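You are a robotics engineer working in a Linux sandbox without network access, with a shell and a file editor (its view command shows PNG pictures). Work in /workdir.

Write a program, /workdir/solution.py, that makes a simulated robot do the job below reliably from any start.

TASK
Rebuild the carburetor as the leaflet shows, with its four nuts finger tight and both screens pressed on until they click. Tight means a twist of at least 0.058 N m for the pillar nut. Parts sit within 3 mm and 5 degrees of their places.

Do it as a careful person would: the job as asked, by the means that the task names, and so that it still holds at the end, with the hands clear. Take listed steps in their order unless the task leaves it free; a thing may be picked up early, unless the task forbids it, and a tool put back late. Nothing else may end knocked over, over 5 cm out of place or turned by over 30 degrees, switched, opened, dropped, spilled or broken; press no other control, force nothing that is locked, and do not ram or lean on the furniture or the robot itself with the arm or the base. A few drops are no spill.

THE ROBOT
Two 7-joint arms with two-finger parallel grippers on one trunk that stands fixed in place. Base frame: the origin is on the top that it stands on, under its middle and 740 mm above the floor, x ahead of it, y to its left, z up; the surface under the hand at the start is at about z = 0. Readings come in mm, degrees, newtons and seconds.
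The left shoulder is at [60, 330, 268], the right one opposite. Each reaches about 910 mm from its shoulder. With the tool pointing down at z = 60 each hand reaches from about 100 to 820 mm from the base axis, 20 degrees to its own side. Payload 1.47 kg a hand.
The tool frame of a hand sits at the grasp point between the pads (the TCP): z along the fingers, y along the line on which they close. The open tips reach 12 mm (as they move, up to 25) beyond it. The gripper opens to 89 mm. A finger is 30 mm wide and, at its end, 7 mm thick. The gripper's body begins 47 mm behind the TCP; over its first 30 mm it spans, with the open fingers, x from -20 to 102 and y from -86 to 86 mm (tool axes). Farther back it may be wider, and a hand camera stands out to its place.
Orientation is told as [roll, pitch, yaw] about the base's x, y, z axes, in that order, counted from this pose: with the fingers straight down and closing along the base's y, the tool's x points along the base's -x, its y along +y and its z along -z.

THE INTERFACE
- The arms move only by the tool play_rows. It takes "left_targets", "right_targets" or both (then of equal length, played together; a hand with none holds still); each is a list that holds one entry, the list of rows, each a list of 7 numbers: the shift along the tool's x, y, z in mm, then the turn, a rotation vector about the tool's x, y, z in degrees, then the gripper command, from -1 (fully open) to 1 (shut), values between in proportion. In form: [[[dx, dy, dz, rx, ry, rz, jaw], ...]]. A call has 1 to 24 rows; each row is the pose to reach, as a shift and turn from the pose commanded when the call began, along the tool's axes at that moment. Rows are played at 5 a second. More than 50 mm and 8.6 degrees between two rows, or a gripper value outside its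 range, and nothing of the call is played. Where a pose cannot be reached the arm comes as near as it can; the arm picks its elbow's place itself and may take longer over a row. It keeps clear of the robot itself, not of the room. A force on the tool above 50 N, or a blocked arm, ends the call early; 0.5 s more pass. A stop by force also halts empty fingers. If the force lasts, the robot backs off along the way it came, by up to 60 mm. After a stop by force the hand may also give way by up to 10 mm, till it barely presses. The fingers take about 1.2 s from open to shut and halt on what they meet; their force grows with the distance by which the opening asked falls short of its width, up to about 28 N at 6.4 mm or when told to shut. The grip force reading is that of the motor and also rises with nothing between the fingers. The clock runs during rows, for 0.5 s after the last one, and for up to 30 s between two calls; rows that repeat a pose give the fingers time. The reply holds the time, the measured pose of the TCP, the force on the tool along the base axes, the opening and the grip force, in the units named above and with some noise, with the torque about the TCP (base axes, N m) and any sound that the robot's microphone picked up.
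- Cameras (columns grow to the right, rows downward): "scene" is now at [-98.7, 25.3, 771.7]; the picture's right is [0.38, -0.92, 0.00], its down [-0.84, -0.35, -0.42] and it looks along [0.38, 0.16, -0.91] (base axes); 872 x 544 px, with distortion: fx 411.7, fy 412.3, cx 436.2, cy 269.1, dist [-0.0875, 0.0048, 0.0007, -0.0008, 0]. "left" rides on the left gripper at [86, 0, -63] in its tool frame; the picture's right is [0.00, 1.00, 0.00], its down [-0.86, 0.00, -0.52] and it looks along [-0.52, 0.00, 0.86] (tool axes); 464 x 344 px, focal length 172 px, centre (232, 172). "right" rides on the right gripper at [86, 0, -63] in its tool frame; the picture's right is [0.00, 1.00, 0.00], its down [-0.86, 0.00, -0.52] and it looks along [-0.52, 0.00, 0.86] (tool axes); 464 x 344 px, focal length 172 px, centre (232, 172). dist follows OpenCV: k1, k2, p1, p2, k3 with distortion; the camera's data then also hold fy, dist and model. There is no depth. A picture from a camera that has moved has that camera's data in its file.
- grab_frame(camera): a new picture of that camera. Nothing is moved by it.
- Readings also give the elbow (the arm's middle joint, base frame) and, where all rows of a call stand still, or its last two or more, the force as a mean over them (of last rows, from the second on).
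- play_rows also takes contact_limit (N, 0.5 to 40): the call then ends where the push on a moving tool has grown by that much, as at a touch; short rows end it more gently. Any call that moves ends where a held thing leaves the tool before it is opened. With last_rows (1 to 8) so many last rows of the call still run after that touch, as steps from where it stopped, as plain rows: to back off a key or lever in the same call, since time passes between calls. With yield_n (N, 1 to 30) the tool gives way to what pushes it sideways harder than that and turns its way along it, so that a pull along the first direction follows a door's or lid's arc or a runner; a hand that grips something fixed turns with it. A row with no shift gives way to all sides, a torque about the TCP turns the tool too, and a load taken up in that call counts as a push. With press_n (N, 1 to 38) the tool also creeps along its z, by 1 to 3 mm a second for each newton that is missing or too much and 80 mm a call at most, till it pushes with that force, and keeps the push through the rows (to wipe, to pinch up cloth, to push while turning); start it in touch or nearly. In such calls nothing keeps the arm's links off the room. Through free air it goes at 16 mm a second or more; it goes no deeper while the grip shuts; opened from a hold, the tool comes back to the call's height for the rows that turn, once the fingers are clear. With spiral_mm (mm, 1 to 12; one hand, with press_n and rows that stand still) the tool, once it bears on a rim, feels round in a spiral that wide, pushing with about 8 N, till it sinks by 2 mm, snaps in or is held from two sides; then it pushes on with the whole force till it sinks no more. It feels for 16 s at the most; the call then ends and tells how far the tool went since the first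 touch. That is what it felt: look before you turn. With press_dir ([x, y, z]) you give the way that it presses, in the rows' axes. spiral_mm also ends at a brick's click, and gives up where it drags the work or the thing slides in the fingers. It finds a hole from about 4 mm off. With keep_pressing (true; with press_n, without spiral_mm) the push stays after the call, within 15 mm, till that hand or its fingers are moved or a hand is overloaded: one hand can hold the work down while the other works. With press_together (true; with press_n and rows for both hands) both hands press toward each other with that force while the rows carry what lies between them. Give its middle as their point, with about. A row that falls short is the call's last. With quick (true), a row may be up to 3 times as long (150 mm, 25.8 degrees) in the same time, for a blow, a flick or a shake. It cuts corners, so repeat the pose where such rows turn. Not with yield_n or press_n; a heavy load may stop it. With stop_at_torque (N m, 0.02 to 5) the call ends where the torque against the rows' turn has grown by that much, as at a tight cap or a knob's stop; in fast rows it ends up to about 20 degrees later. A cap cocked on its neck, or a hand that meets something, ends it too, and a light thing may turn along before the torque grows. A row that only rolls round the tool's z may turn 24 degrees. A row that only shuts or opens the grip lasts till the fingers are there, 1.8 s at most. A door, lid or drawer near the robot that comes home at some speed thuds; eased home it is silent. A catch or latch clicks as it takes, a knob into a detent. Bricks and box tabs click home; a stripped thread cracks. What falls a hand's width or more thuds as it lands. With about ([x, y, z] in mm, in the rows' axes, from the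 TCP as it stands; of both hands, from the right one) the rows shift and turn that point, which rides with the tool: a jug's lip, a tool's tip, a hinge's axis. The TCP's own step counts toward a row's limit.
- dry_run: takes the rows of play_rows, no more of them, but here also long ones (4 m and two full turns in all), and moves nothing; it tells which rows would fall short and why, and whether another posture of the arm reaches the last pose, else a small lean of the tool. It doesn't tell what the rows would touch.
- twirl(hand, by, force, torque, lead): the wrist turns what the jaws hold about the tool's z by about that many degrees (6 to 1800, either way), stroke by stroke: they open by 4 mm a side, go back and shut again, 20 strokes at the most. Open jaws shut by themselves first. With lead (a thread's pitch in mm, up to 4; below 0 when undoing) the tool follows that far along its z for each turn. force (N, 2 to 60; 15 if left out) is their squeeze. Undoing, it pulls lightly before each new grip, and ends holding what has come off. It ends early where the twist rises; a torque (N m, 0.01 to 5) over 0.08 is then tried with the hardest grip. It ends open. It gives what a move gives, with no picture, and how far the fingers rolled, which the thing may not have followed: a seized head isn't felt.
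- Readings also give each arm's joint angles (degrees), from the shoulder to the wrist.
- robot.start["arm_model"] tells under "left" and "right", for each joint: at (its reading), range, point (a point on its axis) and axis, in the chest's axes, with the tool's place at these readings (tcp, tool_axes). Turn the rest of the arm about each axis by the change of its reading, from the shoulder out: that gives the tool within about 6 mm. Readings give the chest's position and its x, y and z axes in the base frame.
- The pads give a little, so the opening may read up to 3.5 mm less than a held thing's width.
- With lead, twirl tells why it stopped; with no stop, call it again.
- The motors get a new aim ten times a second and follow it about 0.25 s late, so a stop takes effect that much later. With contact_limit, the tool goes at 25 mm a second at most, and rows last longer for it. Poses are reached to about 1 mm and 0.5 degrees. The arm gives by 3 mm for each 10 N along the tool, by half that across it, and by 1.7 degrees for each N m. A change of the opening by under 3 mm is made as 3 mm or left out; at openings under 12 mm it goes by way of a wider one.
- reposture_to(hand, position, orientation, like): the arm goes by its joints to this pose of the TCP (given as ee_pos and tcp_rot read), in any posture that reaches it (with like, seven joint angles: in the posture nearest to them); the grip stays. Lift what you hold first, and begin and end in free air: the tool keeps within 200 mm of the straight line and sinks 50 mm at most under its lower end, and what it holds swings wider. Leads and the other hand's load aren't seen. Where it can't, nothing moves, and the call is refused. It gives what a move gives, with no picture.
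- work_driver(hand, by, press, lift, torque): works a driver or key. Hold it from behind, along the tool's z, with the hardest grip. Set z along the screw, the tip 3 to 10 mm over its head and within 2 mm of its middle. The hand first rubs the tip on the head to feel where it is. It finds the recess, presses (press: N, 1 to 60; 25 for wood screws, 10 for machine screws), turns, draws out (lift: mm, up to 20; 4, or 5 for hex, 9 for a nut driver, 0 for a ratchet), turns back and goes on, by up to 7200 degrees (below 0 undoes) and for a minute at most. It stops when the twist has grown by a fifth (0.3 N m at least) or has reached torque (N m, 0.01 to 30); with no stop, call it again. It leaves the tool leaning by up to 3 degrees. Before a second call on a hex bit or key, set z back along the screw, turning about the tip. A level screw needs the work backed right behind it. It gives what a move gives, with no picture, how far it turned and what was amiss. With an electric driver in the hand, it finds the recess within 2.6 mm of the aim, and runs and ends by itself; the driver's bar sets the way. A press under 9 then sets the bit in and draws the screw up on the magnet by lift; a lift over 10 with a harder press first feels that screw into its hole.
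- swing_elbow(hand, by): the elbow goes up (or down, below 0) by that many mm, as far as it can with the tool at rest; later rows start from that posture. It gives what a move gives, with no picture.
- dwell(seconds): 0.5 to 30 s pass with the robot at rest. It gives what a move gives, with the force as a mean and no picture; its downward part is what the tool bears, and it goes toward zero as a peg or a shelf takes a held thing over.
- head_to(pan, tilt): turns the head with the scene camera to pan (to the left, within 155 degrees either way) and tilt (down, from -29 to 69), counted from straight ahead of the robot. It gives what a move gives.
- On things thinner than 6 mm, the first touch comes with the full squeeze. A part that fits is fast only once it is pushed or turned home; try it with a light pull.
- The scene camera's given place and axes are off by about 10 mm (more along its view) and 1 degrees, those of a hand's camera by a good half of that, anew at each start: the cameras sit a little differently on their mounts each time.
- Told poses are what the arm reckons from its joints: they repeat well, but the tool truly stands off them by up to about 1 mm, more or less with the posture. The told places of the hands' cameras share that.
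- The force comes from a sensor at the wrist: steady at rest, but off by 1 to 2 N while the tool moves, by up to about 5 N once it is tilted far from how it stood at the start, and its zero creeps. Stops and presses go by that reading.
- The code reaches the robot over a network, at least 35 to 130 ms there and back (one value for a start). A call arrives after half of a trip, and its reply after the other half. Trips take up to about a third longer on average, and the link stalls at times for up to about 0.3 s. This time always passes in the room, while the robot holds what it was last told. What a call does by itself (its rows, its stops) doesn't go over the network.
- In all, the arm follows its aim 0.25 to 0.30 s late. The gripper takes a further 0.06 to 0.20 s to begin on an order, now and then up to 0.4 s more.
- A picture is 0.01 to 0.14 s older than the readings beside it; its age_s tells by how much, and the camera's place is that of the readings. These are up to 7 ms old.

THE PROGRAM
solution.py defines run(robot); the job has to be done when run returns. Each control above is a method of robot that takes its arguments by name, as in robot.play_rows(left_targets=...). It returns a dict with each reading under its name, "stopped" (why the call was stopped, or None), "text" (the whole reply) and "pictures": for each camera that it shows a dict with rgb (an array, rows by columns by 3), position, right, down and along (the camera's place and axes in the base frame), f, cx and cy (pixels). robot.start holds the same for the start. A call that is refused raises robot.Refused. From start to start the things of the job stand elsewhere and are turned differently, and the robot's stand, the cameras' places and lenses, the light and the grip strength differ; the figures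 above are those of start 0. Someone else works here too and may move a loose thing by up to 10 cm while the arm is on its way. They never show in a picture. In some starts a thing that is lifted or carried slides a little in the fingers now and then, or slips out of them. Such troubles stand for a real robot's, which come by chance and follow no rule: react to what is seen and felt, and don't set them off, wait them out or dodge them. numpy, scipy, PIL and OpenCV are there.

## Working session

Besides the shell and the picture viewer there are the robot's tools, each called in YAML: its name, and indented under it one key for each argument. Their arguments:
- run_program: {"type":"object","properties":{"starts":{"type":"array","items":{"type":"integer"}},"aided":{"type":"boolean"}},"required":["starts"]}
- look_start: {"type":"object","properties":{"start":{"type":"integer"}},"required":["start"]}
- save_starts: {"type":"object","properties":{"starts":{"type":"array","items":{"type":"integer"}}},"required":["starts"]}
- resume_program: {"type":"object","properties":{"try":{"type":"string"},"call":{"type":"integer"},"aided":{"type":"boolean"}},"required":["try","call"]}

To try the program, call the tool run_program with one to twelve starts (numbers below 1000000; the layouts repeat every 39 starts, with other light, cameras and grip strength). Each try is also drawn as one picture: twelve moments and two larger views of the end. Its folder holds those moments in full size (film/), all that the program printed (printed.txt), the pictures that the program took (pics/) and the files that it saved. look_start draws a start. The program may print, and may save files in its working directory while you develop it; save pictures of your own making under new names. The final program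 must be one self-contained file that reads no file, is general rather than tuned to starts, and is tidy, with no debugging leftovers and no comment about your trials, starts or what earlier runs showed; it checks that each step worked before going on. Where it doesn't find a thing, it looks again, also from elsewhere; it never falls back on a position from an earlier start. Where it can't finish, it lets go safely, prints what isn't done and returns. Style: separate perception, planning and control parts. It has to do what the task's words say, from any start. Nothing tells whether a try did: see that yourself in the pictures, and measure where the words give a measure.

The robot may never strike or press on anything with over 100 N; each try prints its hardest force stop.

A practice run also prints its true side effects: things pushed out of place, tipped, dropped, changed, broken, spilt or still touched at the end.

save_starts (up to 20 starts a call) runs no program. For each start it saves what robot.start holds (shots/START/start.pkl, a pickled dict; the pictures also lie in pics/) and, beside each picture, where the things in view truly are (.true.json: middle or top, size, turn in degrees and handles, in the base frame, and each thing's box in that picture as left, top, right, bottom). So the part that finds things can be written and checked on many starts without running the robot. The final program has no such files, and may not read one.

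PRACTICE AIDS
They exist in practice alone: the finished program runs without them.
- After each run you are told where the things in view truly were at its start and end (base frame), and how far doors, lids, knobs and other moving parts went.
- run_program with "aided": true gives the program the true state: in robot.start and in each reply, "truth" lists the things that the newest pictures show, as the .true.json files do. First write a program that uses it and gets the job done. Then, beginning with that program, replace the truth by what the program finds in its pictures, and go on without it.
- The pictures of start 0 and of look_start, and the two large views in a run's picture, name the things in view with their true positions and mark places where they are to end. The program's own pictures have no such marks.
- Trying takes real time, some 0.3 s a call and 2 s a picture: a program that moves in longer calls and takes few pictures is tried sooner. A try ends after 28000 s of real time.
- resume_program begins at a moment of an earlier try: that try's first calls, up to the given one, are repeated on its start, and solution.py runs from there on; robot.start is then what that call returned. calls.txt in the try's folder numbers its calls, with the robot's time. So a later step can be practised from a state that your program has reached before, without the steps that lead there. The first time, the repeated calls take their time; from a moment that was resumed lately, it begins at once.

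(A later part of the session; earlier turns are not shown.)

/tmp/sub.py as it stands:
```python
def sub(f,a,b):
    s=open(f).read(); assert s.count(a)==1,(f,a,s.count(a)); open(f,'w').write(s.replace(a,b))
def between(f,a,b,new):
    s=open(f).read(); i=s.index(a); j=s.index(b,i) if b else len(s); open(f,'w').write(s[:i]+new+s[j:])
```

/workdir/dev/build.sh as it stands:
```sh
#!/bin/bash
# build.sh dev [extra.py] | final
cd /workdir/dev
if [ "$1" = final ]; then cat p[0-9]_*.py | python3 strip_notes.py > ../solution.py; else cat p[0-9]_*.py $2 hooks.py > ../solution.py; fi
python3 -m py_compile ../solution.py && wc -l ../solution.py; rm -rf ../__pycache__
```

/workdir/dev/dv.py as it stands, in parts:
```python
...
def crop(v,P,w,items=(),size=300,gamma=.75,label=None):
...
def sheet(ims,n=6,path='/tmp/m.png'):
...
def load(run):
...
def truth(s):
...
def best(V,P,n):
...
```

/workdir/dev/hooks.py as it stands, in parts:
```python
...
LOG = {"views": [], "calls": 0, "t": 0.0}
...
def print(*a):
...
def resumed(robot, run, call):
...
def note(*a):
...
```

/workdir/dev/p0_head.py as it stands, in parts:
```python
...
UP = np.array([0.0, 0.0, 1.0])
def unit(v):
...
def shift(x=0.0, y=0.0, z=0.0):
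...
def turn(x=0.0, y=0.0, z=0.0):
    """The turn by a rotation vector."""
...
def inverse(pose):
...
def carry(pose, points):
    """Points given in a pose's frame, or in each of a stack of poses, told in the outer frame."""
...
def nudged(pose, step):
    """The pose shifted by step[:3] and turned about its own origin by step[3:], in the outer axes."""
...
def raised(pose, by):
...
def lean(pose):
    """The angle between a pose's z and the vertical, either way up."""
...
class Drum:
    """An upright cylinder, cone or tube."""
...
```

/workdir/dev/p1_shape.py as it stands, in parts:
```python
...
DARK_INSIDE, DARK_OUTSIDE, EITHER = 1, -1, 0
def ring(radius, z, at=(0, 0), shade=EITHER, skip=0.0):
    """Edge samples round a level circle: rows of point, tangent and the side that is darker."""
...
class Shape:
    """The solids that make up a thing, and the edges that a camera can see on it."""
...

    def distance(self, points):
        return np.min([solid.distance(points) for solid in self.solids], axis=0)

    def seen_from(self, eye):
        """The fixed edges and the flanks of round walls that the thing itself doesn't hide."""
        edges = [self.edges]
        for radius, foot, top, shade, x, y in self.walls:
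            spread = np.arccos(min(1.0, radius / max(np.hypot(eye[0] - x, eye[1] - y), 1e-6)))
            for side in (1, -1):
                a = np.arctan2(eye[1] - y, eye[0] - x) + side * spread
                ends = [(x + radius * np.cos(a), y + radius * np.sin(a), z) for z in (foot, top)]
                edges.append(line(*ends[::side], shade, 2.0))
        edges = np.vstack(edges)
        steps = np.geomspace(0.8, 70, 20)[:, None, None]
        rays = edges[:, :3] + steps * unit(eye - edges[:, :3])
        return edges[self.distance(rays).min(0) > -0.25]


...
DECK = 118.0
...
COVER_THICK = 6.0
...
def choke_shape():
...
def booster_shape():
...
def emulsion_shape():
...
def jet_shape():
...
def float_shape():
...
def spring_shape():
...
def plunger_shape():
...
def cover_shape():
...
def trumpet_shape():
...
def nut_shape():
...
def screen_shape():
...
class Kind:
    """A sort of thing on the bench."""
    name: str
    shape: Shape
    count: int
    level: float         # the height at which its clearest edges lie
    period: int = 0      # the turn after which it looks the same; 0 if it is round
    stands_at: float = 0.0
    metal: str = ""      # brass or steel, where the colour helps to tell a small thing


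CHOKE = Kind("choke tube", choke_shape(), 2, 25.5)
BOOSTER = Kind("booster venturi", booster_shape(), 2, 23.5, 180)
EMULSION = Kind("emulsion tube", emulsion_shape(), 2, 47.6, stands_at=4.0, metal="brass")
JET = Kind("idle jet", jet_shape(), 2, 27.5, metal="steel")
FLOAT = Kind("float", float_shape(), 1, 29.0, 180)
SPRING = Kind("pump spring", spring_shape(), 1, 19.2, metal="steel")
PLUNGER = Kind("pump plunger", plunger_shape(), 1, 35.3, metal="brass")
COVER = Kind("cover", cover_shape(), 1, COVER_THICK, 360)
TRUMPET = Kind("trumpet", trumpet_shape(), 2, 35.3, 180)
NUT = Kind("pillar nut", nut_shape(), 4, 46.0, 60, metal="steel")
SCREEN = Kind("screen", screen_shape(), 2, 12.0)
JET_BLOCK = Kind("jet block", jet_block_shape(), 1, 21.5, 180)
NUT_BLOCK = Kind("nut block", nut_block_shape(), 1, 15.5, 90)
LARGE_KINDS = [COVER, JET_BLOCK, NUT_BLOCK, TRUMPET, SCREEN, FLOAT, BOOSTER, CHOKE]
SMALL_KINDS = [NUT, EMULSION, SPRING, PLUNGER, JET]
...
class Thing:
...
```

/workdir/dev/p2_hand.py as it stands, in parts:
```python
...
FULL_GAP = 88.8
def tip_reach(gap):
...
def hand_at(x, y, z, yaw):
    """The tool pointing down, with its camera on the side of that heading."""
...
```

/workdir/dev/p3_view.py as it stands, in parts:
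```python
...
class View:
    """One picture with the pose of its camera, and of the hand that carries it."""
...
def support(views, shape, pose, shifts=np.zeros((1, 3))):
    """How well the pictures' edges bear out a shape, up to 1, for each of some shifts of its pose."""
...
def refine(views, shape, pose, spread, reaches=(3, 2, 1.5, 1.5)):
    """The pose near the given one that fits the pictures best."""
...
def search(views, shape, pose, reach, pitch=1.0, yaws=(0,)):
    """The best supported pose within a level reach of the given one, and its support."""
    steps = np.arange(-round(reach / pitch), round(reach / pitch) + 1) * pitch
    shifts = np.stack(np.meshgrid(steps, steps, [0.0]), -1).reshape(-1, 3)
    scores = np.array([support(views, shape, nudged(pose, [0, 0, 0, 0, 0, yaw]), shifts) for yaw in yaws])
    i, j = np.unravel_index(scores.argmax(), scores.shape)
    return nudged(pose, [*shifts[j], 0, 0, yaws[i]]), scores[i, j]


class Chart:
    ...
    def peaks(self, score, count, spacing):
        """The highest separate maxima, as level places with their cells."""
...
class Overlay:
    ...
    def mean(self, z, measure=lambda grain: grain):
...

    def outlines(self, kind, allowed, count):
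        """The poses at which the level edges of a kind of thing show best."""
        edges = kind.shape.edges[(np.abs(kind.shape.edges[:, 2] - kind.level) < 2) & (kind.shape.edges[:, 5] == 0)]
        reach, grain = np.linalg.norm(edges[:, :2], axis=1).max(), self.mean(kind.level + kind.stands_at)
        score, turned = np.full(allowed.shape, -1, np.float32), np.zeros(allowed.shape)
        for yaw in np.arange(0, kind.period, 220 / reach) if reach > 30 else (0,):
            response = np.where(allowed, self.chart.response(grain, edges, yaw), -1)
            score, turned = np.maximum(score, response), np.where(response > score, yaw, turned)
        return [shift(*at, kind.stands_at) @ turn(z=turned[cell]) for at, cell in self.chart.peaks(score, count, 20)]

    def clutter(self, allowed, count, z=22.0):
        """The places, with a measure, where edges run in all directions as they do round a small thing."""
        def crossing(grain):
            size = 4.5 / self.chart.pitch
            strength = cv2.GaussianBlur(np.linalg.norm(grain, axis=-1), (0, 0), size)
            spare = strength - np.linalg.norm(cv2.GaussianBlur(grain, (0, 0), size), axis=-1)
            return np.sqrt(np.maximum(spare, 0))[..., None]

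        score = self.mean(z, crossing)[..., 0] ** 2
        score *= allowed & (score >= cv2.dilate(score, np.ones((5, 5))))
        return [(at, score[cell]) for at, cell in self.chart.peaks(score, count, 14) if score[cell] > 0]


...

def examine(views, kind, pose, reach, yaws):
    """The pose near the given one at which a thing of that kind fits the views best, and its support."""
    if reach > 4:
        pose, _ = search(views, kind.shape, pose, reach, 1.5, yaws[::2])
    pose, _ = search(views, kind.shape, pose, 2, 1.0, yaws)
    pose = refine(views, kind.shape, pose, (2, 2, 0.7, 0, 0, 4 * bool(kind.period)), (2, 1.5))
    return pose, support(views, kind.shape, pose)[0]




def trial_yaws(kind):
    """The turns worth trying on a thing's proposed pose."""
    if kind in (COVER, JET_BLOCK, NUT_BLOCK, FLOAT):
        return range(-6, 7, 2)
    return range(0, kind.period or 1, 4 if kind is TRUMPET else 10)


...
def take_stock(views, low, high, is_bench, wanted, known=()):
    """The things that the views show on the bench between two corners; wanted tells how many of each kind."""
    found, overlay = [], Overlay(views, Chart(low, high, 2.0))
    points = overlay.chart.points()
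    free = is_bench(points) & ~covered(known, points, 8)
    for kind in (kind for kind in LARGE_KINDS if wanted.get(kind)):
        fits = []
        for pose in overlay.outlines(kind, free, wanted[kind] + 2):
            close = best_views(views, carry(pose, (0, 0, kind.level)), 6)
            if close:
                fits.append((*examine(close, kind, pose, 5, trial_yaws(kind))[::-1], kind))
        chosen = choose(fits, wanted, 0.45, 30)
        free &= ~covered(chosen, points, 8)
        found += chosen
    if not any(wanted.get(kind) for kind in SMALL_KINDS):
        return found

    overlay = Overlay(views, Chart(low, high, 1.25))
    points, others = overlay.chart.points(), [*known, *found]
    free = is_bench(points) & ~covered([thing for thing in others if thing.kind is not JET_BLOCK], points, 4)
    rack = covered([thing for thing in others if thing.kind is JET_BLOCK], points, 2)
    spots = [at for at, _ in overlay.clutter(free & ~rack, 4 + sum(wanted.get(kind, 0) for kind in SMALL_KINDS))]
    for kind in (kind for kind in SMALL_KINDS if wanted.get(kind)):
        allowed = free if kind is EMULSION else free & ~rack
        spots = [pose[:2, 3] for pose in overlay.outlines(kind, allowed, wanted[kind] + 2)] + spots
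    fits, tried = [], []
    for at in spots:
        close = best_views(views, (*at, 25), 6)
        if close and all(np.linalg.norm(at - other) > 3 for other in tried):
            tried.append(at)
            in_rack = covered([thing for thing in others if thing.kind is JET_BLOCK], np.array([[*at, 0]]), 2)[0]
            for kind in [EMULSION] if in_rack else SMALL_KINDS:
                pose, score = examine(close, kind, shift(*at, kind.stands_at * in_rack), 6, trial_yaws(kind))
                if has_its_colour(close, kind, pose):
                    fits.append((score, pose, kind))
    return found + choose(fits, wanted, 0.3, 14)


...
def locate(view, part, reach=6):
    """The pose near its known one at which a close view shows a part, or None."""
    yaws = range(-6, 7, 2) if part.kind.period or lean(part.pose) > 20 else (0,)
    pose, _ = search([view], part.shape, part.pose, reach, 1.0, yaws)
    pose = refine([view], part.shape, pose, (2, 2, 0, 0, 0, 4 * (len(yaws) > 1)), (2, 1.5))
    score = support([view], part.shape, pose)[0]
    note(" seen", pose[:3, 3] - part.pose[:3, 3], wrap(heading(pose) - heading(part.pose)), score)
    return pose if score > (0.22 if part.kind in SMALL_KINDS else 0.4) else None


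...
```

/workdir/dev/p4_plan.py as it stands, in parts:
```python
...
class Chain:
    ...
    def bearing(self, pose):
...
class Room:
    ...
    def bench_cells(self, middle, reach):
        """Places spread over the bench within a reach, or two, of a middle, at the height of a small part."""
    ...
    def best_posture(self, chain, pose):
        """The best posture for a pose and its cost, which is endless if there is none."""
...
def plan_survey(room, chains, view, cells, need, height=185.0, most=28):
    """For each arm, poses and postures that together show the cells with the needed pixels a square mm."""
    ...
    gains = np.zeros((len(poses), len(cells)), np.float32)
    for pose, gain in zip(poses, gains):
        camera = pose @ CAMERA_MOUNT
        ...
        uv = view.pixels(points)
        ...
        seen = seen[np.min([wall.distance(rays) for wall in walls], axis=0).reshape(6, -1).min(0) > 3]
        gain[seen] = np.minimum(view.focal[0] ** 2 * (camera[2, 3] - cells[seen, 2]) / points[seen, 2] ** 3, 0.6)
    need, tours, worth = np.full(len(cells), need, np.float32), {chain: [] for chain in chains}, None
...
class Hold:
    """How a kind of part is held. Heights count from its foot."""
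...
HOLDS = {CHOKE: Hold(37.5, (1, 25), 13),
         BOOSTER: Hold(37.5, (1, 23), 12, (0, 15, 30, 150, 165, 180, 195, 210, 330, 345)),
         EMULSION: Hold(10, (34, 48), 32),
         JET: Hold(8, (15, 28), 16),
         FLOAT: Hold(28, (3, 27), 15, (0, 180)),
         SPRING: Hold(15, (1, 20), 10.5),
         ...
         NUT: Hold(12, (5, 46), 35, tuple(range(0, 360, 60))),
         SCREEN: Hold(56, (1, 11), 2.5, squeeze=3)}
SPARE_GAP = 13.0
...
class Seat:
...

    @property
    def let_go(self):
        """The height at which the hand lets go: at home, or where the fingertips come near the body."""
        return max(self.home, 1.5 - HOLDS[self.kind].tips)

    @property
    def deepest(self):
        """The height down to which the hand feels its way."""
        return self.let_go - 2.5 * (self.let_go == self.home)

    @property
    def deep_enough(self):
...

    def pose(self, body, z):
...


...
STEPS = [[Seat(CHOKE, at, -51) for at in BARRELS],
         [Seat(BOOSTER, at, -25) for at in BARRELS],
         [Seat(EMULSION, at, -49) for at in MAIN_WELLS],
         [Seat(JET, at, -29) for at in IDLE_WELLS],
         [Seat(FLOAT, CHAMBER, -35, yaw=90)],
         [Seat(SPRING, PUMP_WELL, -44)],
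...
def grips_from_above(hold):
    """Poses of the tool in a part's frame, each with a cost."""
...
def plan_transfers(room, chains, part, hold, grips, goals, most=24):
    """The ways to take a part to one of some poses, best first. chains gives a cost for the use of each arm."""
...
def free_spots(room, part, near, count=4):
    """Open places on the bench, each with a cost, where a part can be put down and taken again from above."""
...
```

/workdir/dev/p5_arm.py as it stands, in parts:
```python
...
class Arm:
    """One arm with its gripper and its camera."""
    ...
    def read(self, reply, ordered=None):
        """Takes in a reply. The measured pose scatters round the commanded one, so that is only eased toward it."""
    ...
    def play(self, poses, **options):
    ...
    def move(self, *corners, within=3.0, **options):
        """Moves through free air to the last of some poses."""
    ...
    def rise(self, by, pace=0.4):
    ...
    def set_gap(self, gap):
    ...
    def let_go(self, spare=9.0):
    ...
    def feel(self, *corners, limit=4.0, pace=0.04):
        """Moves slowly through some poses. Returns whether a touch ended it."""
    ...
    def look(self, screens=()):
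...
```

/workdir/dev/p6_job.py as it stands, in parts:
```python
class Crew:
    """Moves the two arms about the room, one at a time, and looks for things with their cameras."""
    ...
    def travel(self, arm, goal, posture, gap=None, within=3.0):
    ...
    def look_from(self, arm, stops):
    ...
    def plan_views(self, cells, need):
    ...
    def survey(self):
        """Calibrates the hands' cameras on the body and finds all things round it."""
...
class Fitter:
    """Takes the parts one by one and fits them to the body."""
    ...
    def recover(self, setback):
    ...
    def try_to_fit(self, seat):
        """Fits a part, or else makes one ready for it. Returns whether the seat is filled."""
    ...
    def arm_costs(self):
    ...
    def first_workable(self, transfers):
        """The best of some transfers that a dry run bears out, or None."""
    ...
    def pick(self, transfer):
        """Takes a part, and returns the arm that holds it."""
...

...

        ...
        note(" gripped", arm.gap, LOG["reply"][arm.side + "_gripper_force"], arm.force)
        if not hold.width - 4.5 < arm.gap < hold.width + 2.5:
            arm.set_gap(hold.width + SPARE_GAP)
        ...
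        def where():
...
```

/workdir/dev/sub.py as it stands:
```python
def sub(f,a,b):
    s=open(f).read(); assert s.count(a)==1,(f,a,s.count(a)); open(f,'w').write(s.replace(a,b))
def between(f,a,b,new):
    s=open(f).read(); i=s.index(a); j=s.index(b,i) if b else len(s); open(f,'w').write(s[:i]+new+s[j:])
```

```bash
cd /workdir/runs; cut -c1-190 017_start4/notes.txt | head -70
```

```text
[361 0s] PLAN screen [ 377. -139.] left 0.3 lean 0 to [306.  70. 152.]
[364 626s]  seen [0.4  0.47 0.  ] 0.0 0.73
[367 632s]  gripped 53.6 1.5 [0.1 0.3 1.2]
[368 634s] PRINT Setback: the screen slipped out of the fingers.
[368 634s] SETBACK [ 377.3 -138.3   98.5] 52.8
[379 657s] seek screen 110 4 [(array([ 418.37, -111.4 ]), np.float64(0.66))]
[380 657s] PLAN screen [491. 129.] right 0.3 lean 0 to [306.  70. 152.]
[383 665s]  seen [-0.76 -0.17  0.  ] 0.0 0.77
[386 670s]  gripped 53.2 1.3 [ 0.2 -0.3  1.2]
[389 676s]  held [-0.65 -0.15 -0.03] [ 0.    0.07 -0.  ] 0.35 53.2
[389 676s]  site [-0.04  0.07  0.23] 0.37
[392 681s]  lowered True [0. 0.] [ 0.09  0.17 36.49] [ 0.4 -0.1  1. ]
[393 683s]  lowered True [0. 0.] [ 0.09  0.07 36.49] [0.6 0.2 1. ]
[398 689s]  touched 48.54
[399 691s]  press 10 48.53 [-0.3  0.   1.8] []
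[400 695s]  press 18 48.33 [ 0.  -0.6  3.3] []
[401 699s]  press 28 46.97 [-3.8 -4.1 22.8] []
[402 700s] PRINT Setback: the right arm was stopped: stopped in row 4 (right hand): the held thing left the tool; the commanded pose is now the measured one.
[402 700s] SETBACK [304.5  69.6 209.5] 45.6
[411 715s] seek screen 110 4 []
[434 760s] seek screen 260 14 []
[434 760s] PRINT Setback: a screen is nowhere to be seen.
[434 760s] SETBACK [439.9  46.6 184.9] 30.0
[444 781s] seek screen 110 4 []
[466 822s] seek screen 260 14 []
[466 822s] PRINT Setback: a screen is nowhere to be seen.
[466 822s] SETBACK [ 500.3 -133.6  184.5] 30.0
[477 845s] seek screen 110 4 []
[500 890s] seek screen 260 14 []
[500 890s] PRINT Setback: a screen is nowhere to be seen.
[500 890s] SETBACK [439.9  46.6 185.2] 30.0
[510 910s] seek screen 110 4 []
[532 952s] seek screen 260 14 []
[532 952s] PRINT Setback: a screen is nowhere to be seen.
[532 952s] SETBACK [ 500.5 -132.9  185.4] 30.0
[543 975s] seek screen 110 4 []
[566 1019s] seek screen 260 14 []
[566 1019s] PRINT Setback: a screen is nowhere to be seen.
[566 1019s] SETBACK [440.1  46.8 185. ] 30.0
[567 1022s] CRASH Traceback (most recent call last):
  File "solution.py", line 1845, in run
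    _run(_Spy(robot))
    ~~~~^^^^^^^^^^^^^
  File "solution.py", line 1733, in run
    f.fit(seat)
    ~~~~~^^^^^^
  File "solution.py", line 1504, in fit
    raise Setback(f"a {seat.kind.name} could not be fitted")
<run_path>.Setback: a screen could not be fitted

[567 1022s] real 565.08 cpu 20.24 wall 04:20:26
```

```bash
cd /workdir/dev; cat > /tmp/a.py <<'E'
exec(open('dv.py').read())
L,V=load('017_start4')
print([(v.call,v.e['tag']) for v in V[:14]])
print([t for s in range(20) for t in truth(s) if 'screen' in t['name']][:1])
ims=[]
for v in V:
    if v.call in (364,383): ims.append(crop(v,carry(v.tool,(0,0,48)),60,size=450,label=str(v.call)))
    if v.call in (389,396): ims.append(crop(v,carry(v.tool,(0,0,20)),60,size=450,label=str(v.call)))
vs=best([v for v in V if v.call>402],(305,70,170),2)
for v in vs: ims.append(crop(v,(305,70,165),50,size=450,label=str(v.call)))
sheet(ims,3)
E
python3 - < /tmp/a.py
```

```text
[(364, 'pick'), (373, 'look_from'), (375, 'look_from'), (377, 'look_from'), (379, 'look_from'), (383, 'pick'), (389, 'mount'), (396, 'press_on'), (405, 'look_from'), (407, 'look_from'), (409, 'look_from'), (411, 'look_from'), (413, 'look_from'), (415, 'look_from')]
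[]
```

View /tmp/m.png

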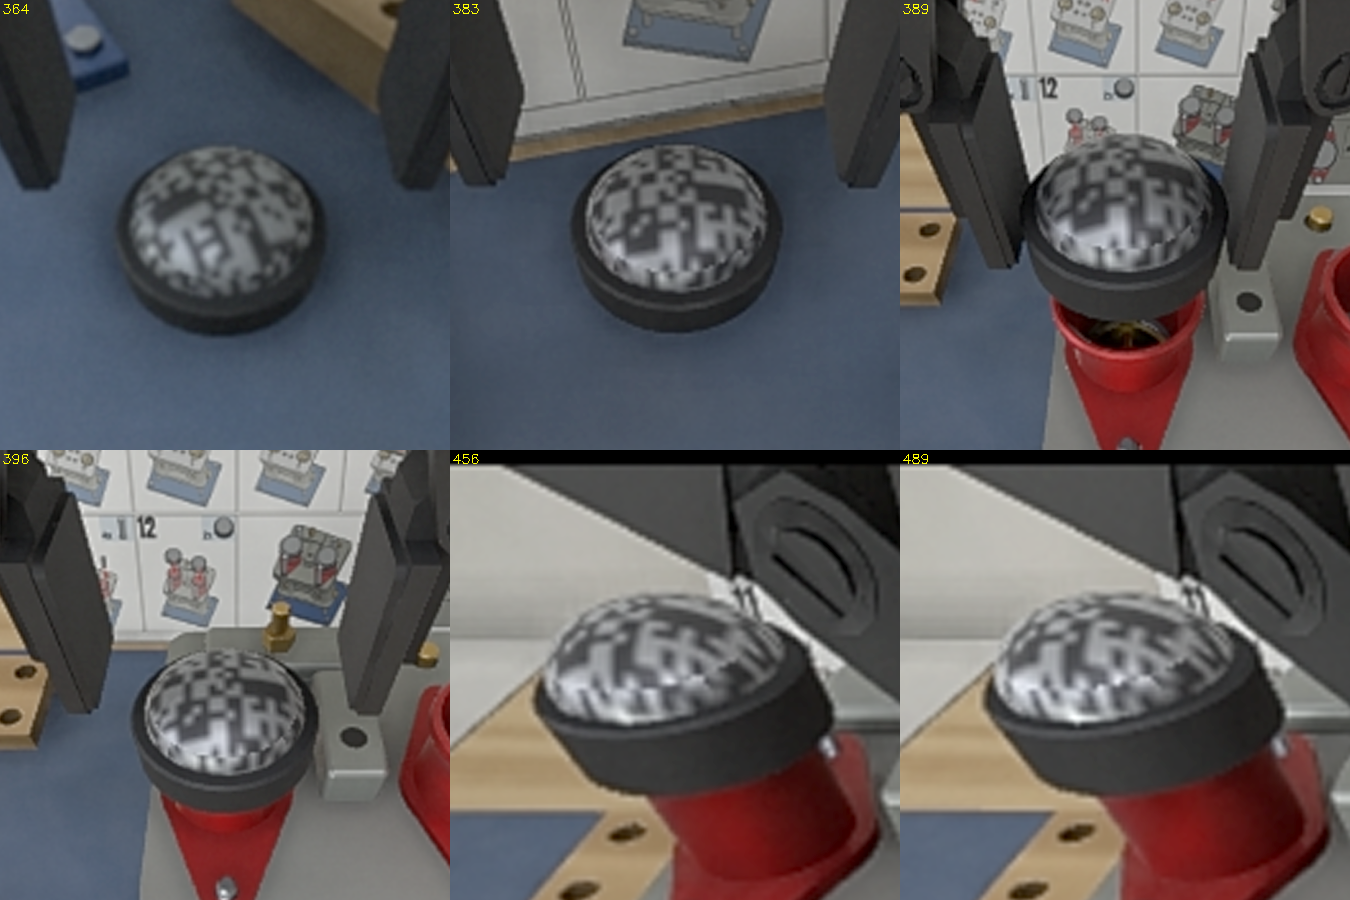

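```bash
cd /workdir/dev; cat > /tmp/x.py <<'E'

def run(robot):
    f = resumed(robot, "015_start4", 360)
    crew, room = f.crew, f.room
    arm = crew.arms[0]
    part = [t for t in room.things if t.kind is SCREEN and t.pose[1, 3] < 0][0]
    hold = HOLDS[SCREEN]
    grip = hand_at(0, 0, hold.tips + tip_reach(52), chain_yaw := arm.chain.bearing(part.pose))
    crew.travel(arm, raised(part.pose @ grip, 35), room.best_posture(arm.chain, part.pose @ grip)[0], 69)
    part.pose = locate(crew.look(arm), part)
    arm.move(raised(part.pose @ grip, 25)); arm.feel(part.pose @ grip, pace=1)
    for g in (60, 56.5, 53, 50, 47, 44):
        arm.set_gap(g)
        r = arm.play([arm.commanded] * 3)
        note("gap", g, arm.gap, r["left_gripper_force"], arm.force, arm.pose[2, 3])
        crew.look(arm)
    arm.set_gap(69); crew.look(arm); arm.rise(35)
    part.pose = locate(crew.look(arm), part) 
    def press_on(self, arm, seat, aim):
        arm.let_go()
        arm.rise(32)
        arm.set_gap(20)
        arm.feel(raised(arm.commanded, -35), limit=3)
        note(" touched", arm.pose[2, 3] + 0 - tip_reach(arm.gap) - DECK)
        for force in (8, 14, 20, 26):
            reply = arm.play([arm.commanded] * 8, press_n=force)
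            note(" press", force, arm.pose[2, 3] + 0 - tip_reach(arm.gap) - DECK, arm.force, [l for l in reply["text"].split("\n") if not l.startswith(("left", "right", "chest", "head"))], [k for k in reply if not k.startswith(("left", "right", "chest", "head"))])
        arm.rise(5)
        arm.feel(raised(arm.commanded, -35), limit=3)
        note(" touched", arm.pose[2, 3] + 0 - tip_reach(arm.gap) - DECK)
    Fitter.press_on = press_on
    HOLDS[SCREEN] = Hold(56, (1, 11), 2.5, squeeze=4)
    f.try_to_fit(STEPS[-1][0])
E
./build.sh dev /tmp/x.py
```

```text
1882 ../solution.py
```

resume_program:
  try: "015_start4"
  call: 360

```text
start 4: the program ran to its end; ended at 683 s after 48 calls; force stops 0; side effects: carb screen is still touched; picture: runs/018_start4/film.png
truly, at the start (base frame, mm): choke tube middle [182.0, 100.0, 13.0], turned 1.0 degrees; choke tube middle [210.0, -162.0, 13.0], turned 136.0 degrees; booster venturi middle [111.0, 36.0, 12.0], turned 149.0 degrees; booster venturi middle [506.0, -262.0, 12.0], turned -79.0 degrees; emulsion tube middle [458.0, -54.0, 28.0], turned -83.0 degrees; emulsion tube middle [464.0, -100.0, 28.0], turned -74.0 degrees; idle jet middle [310.0, -96.0, 14.0], turned -57.0 degrees; idle jet middle [436.0, -313.0, 14.0], turned -175.0 degrees; fuel float middle [322.0, -248.0, 17.0], turned 28.0 degrees; pump spring middle [277.0, -132.0, 10.0], turned -139.0 degrees; pump plunger middle [479.0, -334.0, 18.0], turned -97.0 degrees; carburetor cover middle [295.0, 224.0, 17.0], turned 91.0 degrees; air trumpet middle [572.0, 331.0, 18.0], turned 176.0 degrees; air trumpet middle [385.0, 422.0, 18.0], turned 39.0 degrees; pillar nut middle [184.0, 362.0, 25.0], turned -11.0 degrees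; pillar nut middle [176.0, 293.0, 25.0], turned -13.0 degrees
truly, at the end (base frame, mm): choke tube middle [305.0, -20.0, 80.0], turned 151.0 degrees; booster venturi middle [305.0, -20.0, 105.0], turned 91.0 degrees; booster venturi middle [306.0, 71.0, 105.0], turned -90.0 degrees; pump plunger middle [377.0, -20.0, 112.0], turned -22.0 degrees; carburetor cover middle [325.0, 25.0, 135.0], turned -90.0 degrees; air trumpet middle [305.0, -20.0, 142.0], turned 89.0 degrees; air trumpet middle [305.0, 69.0, 142.0], turned -90.0 degrees; pillar nut middle [184.0, 362.0, 25.0], turned -11.0 degrees; pillar nut middle [176.0, 293.0, 25.0], turned -13.0 degrees; pillar nut middle [235.0, 333.0, 25.0], turned 116.0 degrees; gauze screen middle [490.0, 129.0, 12.0], turned 79.0 degrees; gauze screen middle [305.0, 69.0, 165.0], turned 13.0 degrees; cylinder head middle [320.0, -695.0, 59.0], turned -90.0 degrees; jet block middle [467.0, -123.0, 11.0], turned -83.0 degrees; nut block middle [465.0, 260.0, 8.0], turned -90.0 degrees; leaflet middle [636.0, 25.0, 133.0], turned -90.0 degrees
<run_path>.Setback: the left arm fell short of its aim
```

```bash
cd /workdir/runs; cut -c1-420 018_start4/notes.txt | head -70
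```

```text
[362 622s]  seen [0.02 0.22 0.  ] 0.0 0.74
[366 627s] gap 60 60.0 0.0 [-0.2  0.1  0. ] 25.6
[369 629s] gap 56.5 56.4 0.7 [-0.3 -0.1  0.1] 25.6
[372 632s] gap 53 53.2 1.6 [-0.2  0.3  1.1] 26.0
[375 635s] gap 50 50.8 2.8 [ 0.   0.3 -0.3] 25.6
[378 638s] gap 47 53.2 11.1 [-0.2  0.1  0. ] 25.8
[381 640s] gap 44 46.4 6.1 [ 0.   0.2 -0.1] 26.2
[386 644s]  seen [1.33 0.13 0.  ] 0.0 0.75
[387 644s] PLAN screen [ 378. -139.] left 0.3 lean 0 to [306.  70. 152.]
[389 649s]  seen [ 0.93 -0.43  0.  ] 0.0 0.7
[392 654s]  gripped 52.8 1.7 [0.  0.1 0.9]
[395 660s]  held [-0.34  0.12 -0.  ] [-0.  0.  0.] 0.36 52.8
[395 660s]  site [0.3  0.22 0.5 ] 0.59
[398 666s]  lowered True [0. 0.] [ 0.94 -0.05 35.27] [-0.1  0.4  0.9]
[402 672s]  touched 58.77
[403 674s]  press 8 58.27 [-2.7  0.7  7.5] ['t: 674.0'] ['stopped', 'text', 't', 'pictures']
[404 676s]  press 14 57.84 [-5.1  3.4 15.5] ['t: 676.2'] ['stopped', 'text', 't', 'pictures']
[405 678s]  press 20 57.13 [-5.3  7.  20.2] ['t: 678.5', 'heard: snap'] ['stopped', 'text', 't', 'heard', 'pictures']
[406 681s]  press 26 57.02 [-6.5  8.6 25.8] ['t: 680.6'] ['stopped', 'text', 't', 'pictures']
[408 683s] short [-0.4   0.13 -5.27] [ 0.05 -0.02  0.  ] [ 43.3 -19.7   3.1 141.5   1.3  58.2 -59.8]
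[408 683s] CRASH Traceback (most recent call last):
  File "solution.py", line 1873, in run
    _run(_Spy(robot))
    ~~~~^^^^^^^^^^^^^
  File "solution.py", line 1761, in run
    f.try_to_fit(STEPS[-1][0])
    ~~~~~~~~~~~~^^^^^^^^^^^^^^
  File "solution.py", line 1532, in try_to_fit
    self.mount(arm, seat, transfer)
    ~~~~~~~~~~^^^^^^^^^^^^^^^^^^^^^
  File "solution.py", line 1661, in mount
    self.press_on(arm, seat, aim)
    ~~~~~~~~~~~~~^^^^^^^^^^^^^^^^
  File "solution.py", line 1756, in press_on
    arm.rise(5)
    ~~~~~~~~^^^
  File "solution.py", line 1336, in rise
    self.move(raised(self.commanded, by), pace=pace)
    ~~~~~~~~~^^^^^^^^^^^^^^^^^^^^^^^^^^^^^^^^^^^^^^^
  File "solution.py", line 1333, in move
    raise Setback(f"the {self.side} arm fell short of its aim")
<run_path>.Setback: the left arm fell short of its aim

[408 683s] real 194.03 cpu 3.25 wall 04:26:10
```

```bash
cd /workdir/dev; cat > /tmp/a.py <<'E'
exec(open('dv.py').read())
L,V=load('018_start4')
sheet([crop(v,carry(v.tool,(0,0,12)),45,size=330,label=f"{v.call} {v.gap}") for v in V[1:9]],4)
E
python3 - < /tmp/a.py
```

```text
(no output)
```

View /tmp/m.png

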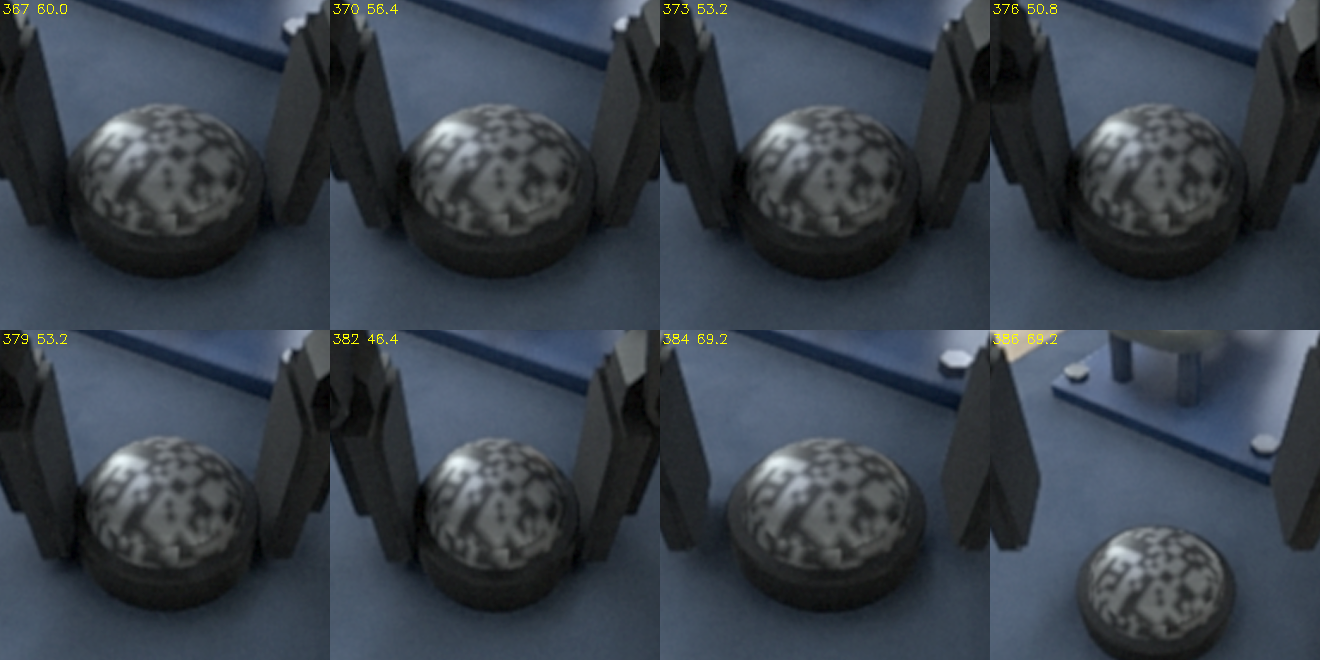

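```bash
cd /workdir/dev
cp p3_view.py old/p3_view_b.py; cp p6_job.py old/p6_job_b.py
python3 - <<'E'
exec(open('sub.py').read())
# ---- shapes
sub('p1_shape.py','''    def seen_from(self, eye):''','''    def fallen(self):
        """The same thing with the edges that show when it lies on its side or stands on its head."""
        drums = [solid for solid in self.solids if isinstance(solid, Drum)]
        ends = [ring(r, z, d.at) for d in drums for r, z in ((d.radius, d.foot), (d.top_radius, d.top))]
        walls = [(d.radius, d.foot + 0.5, d.top - 0.5, EITHER, *d.at) for d in drums if d.radius == d.top_radius]
        return Shape(self.solids, [self.edges * [1, 1, 1, 1, 1, 1, 0], *ends], walls)

    def resting(self, tilt, roll=0):
        """The pose in which the thing rests, tipped over that far, with its middle over the origin."""
        pose = turn(y=tilt) @ turn(z=roll) @ shift(*-self.bounds.middle)
        return raised(pose, -carry(pose, self.edges[:, :3])[:, 2].min())

    def seen_from(self, eye):''')
between('p1_shape.py','''    metal: str = ""''','JET_BLOCK = Kind','''    metal: str = ""      # brass or steel, where the colour helps to tell a small thing
    falls: tuple = ()    # the other ways in which it can come to rest, each a tilt and a roll


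ON_SIDE, ON_HEAD = (90, 0), (180, 0)
CHOKE = Kind("choke tube", choke_shape(), 2, 25.5, falls=(ON_SIDE,))
BOOSTER = Kind("booster venturi", booster_shape(), 2, 23.5, 180, falls=((90, 40), (90, -40), ON_HEAD))
EMULSION = Kind("emulsion tube", emulsion_shape(), 2, 47.6, stands_at=4.0, metal="brass", falls=(ON_SIDE,))
JET = Kind("idle jet", jet_shape(), 2, 27.5, metal="steel", falls=(ON_SIDE,))
FLOAT = Kind("float", float_shape(), 1, 29.0, 180, falls=((90, 90), ON_HEAD))
SPRING = Kind("pump spring", spring_shape(), 1, 19.2, metal="steel", falls=(ON_SIDE,))
PLUNGER = Kind("pump plunger", plunger_shape(), 1, 35.3, metal="brass", falls=((96, 0),))
COVER = Kind("cover", cover_shape(), 1, COVER_THICK, 360)
TRUMPET = Kind("trumpet", trumpet_shape(), 2, 35.3, 180)
NUT = Kind("pillar nut", nut_shape(), 4, 46.0, 60, metal="steel", falls=((91.5, 30),))
SCREEN = Kind("screen", screen_shape(), 2, 12.0)
''')
sub('p1_shape.py','''    def distance(self, points):
        return self.shape.distance(carry(inverse(self.pose), points))
''','''    @property
    def upright(self):
        return self.pose[2, 2] > 0.9

    @property
    def middle(self):
        return carry(self.pose, self.shape.bounds.middle)

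    def distance(self, points):
        return self.shape.distance(carry(inverse(self.pose), points))
''')
# ---- perception
sub('p3_view.py','''    scores = np.array([support(views, shape, nudged(pose, [0, 0, 0, 0, 0, yaw]), shifts) for yaw in yaws])
    i, j = np.unravel_index(scores.argmax(), scores.shape)
    return nudged(pose, [*shifts[j], 0, 0, yaws[i]]), scores[i, j]
''','''    pivot = shift(*carry(pose, shape.bounds.middle))
    turned = [pivot @ turn(z=yaw) @ inverse(pivot) @ pose for yaw in yaws]
    scores = np.array([support(views, shape, trial, shifts) for trial in turned])
    i, j = np.unravel_index(scores.argmax(), scores.shape)
    return shift(*shifts[j]) @ turned[i], scores[i, j]
''')
between('p3_view.py','    def outlines(self','    def clutter','''    def outlines(self, edges, level, period, allowed, count):
        """The level poses at which some edges at that height show best."""
        reach, grain = np.linalg.norm(edges[:, :2], axis=1).max(), self.mean(level)
        score, turned = np.full(allowed.shape, -1, np.float32), np.zeros(allowed.shape)
        for yaw in np.arange(0, period, 220 / reach) if period else (0,):
            response = np.where(allowed, self.chart.response(grain, edges, yaw), -1)
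            score, turned = np.maximum(score, response), np.where(response > score, yaw, turned)
        return [shift(*at) @ turn(z=turned[cell]) for at, cell in self.chart.peaks(score, count, 20) if allowed[cell]]

    def standing(self, kind, allowed, count):
        """The poses at which a kind of thing most likely stands."""
        edges = kind.shape.edges[(np.abs(kind.shape.edges[:, 2] - kind.level) < 2) & (kind.shape.edges[:, 5] == 0)]
        period = kind.period * (kind.shape.radius > 30)
        return [raised(pose, kind.stands_at)
                for pose in self.outlines(edges, kind.level + kind.stands_at, period, allowed, count)]

    def lying(self, shape, rest, allowed, count):
        """The poses at which a shape most likely lies in that resting pose."""
        edges = shape.seen_from(carry(inverse(rest), 500 * UP))
        points, tangents = carry(rest, edges[:, :3]), edges[:, 3:6] @ rest[:3, :3].T
        edges = np.c_[points, unit(tangents * [1, 1, 0])][np.abs(tangents[:, 2]) < 0.6]
        return [pose @ rest for pose in self.outlines(edges, np.median(edges[:, 2]), 180, allowed, count)]

''')
between('p3_view.py','def examine(','def trial_yaws','''def examine(views, shape, pose, reach, yaws):
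    """The pose near the given one at which a shape fits the views best, and its support."""
    if reach > 4:
        pose, _ = search(views, shape, pose, reach, 1.5, yaws[::2])
    pose, _ = search(views, shape, pose, 2, 1.0, yaws)
    pose = refine(views, shape, pose, (2, 2, 0.7, 0, 0, 4 * (len(yaws) > 1)), (2, 1.5))
    return pose, support(views, shape, pose)[0]


''')
sub('p3_view.py','overlay.outlines(kind, free, wanted[kind] + 2)','overlay.standing(kind, free, wanted[kind] + 2)')
sub('p3_view.py','overlay.outlines(kind, allowed, wanted[kind] + 2)','overlay.standing(kind, allowed, wanted[kind] + 2)')
sub('p3_view.py','examine(close, kind, pose, 5,','examine(close, kind.shape, pose, 5,')
sub('p3_view.py','examine(close, kind, shift(*at','examine(close, kind.shape, shift(*at')
sub('p3_view.py','''    yaws = range(-6, 7, 2) if part.kind.period or lean(part.pose) > 20 else (0,)''','''    yaws = range(-6, 7, 2) if part.kind.period or not part.upright else (0,)''')
E
cat > /tmp/x.py <<'E'

def run(robot):
    import pickle
    crew = Crew(robot); crew.survey()
    f, room = Fitter(crew), crew.room
    rng = np.random.default_rng(int(abs(room.things[0].pose[0, 3]) * 10))
    kinds = [EMULSION, JET, NUT, PLUNGER, SPRING, FLOAT, CHOKE, BOOSTER, NUT, JET, TRUMPET, SCREEN]
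    dropped, truths = [], []
    for kind in kinds:
        hold = HOLDS[kind]
        try:
            parts = [t for t in room.things if t.kind is kind]
            ts = []
            for part in parts:
                goals = [(raised(spot, 30) @ turn(z=yaw), c) for spot, c in free_spots(room, part, part.pose[:2, 3], 3) for yaw in range(0, 360, 45)]
                ts += plan_transfers(room, f.arm_costs(), part, hold, grips_from_above(hold), goals, 6)
            t = f.first_workable([t for t in ts if t.cost < 12])
            if not t: continue
            arm = f.pick(t)
            end = raised(t.goal @ t.grip, 35 + 50 * (kind in LARGE_KINDS))
            back = unit(np.r_[room.body.pose[:2, 3] - end[:2, 3], 0])
            crew.travel(arm, shift(*(-back * 30)) @ end, t.goal_posture, within=10)
            arm.load = None
            poses = [shift(*(back * 20 * k)) @ arm.commanded for k in range(1, 5)]
            arm.jaw = 1 - 2 * (hold.width + 14) / FULL_GAP
            arm.play(poses)
            dropped.append((kind, end[:2, 3]))
            room.things.append(Thing(Shape([Drum(30, 0, 12)]), shift(*end[:2, 3]), JET_BLOCK)); room.things[-1].fake = True
            note("dropped", kind.name, end[:3, 3])
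        except Setback as s:
            note("SETBACK", s); f.recover(s)
    room.things = [t for t in room.things if not hasattr(t, "fake")]
    pickle.dump([(t.kind.name, t.pose) for t in room.things], open("known.pkl", "wb"))
    LOG["views"].clear()
    look = Arm.look
    def look2(self, screens=()):
        v = look(self, screens); LOG["views"][-1]["truth"] = LOG["reply"].get("truth"); LOG["views"][-1]["role"] = role; return v
    Arm.look = look2
    role = "far"
    tours = crew.plan_views(room.bench_cells(room.body.pose[:2, 3] + (30, 15), np.array([300, 410])), 1.3)
    for arm in crew.hands: crew.look_from(arm, tours[arm.chain])
    role = "near"
    seen = {}
    for e in LOG["views"]:
        T = e["truth"]; T = T["things"] if isinstance(T, dict) else T
        for t in T or []:
            if abs(t.get("tilt", 0)) > 20 and t["centre"][2] < 60 and t["centre"][1] > room.body.pose[1, 3] - 400: seen[t["name"], tuple(t["centre"])] = t
    note("lying", [(k, t["tilt"]) for k, t in seen.items()])
    lens = View(robot.start["pictures"]["left"], np.eye(4))
    for t in seen.values():
        tours = plan_survey(room, [a.chain for a in sorted(crew.hands, key=lambda a: a is not crew.working)], lens, np.array([t["centre"]], float), 3.3, 92)
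        for arm in sorted(crew.hands, key=lambda a: a is not crew.working): crew.look_from(arm, tours[arm.chain])
E
python3 - <<'E'
exec(open('sub.py').read())
sub('p4_plan.py','/ points[seen, 2] ** 3, 0.6)','/ points[seen, 2] ** 3, need / 2.2)')
sub('p4_plan.py','Hold(56, (1, 11), 2.5, squeeze=3)','Hold(56, (1, 11), 2.5, squeeze=4.5)')
sub('p6_job.py','if not hold.width - 4.5 < arm.gap','if not hold.width - 5.5 < arm.gap')
E
./build.sh dev /tmp/x.py
```

```text
1936 ../solution.py
```

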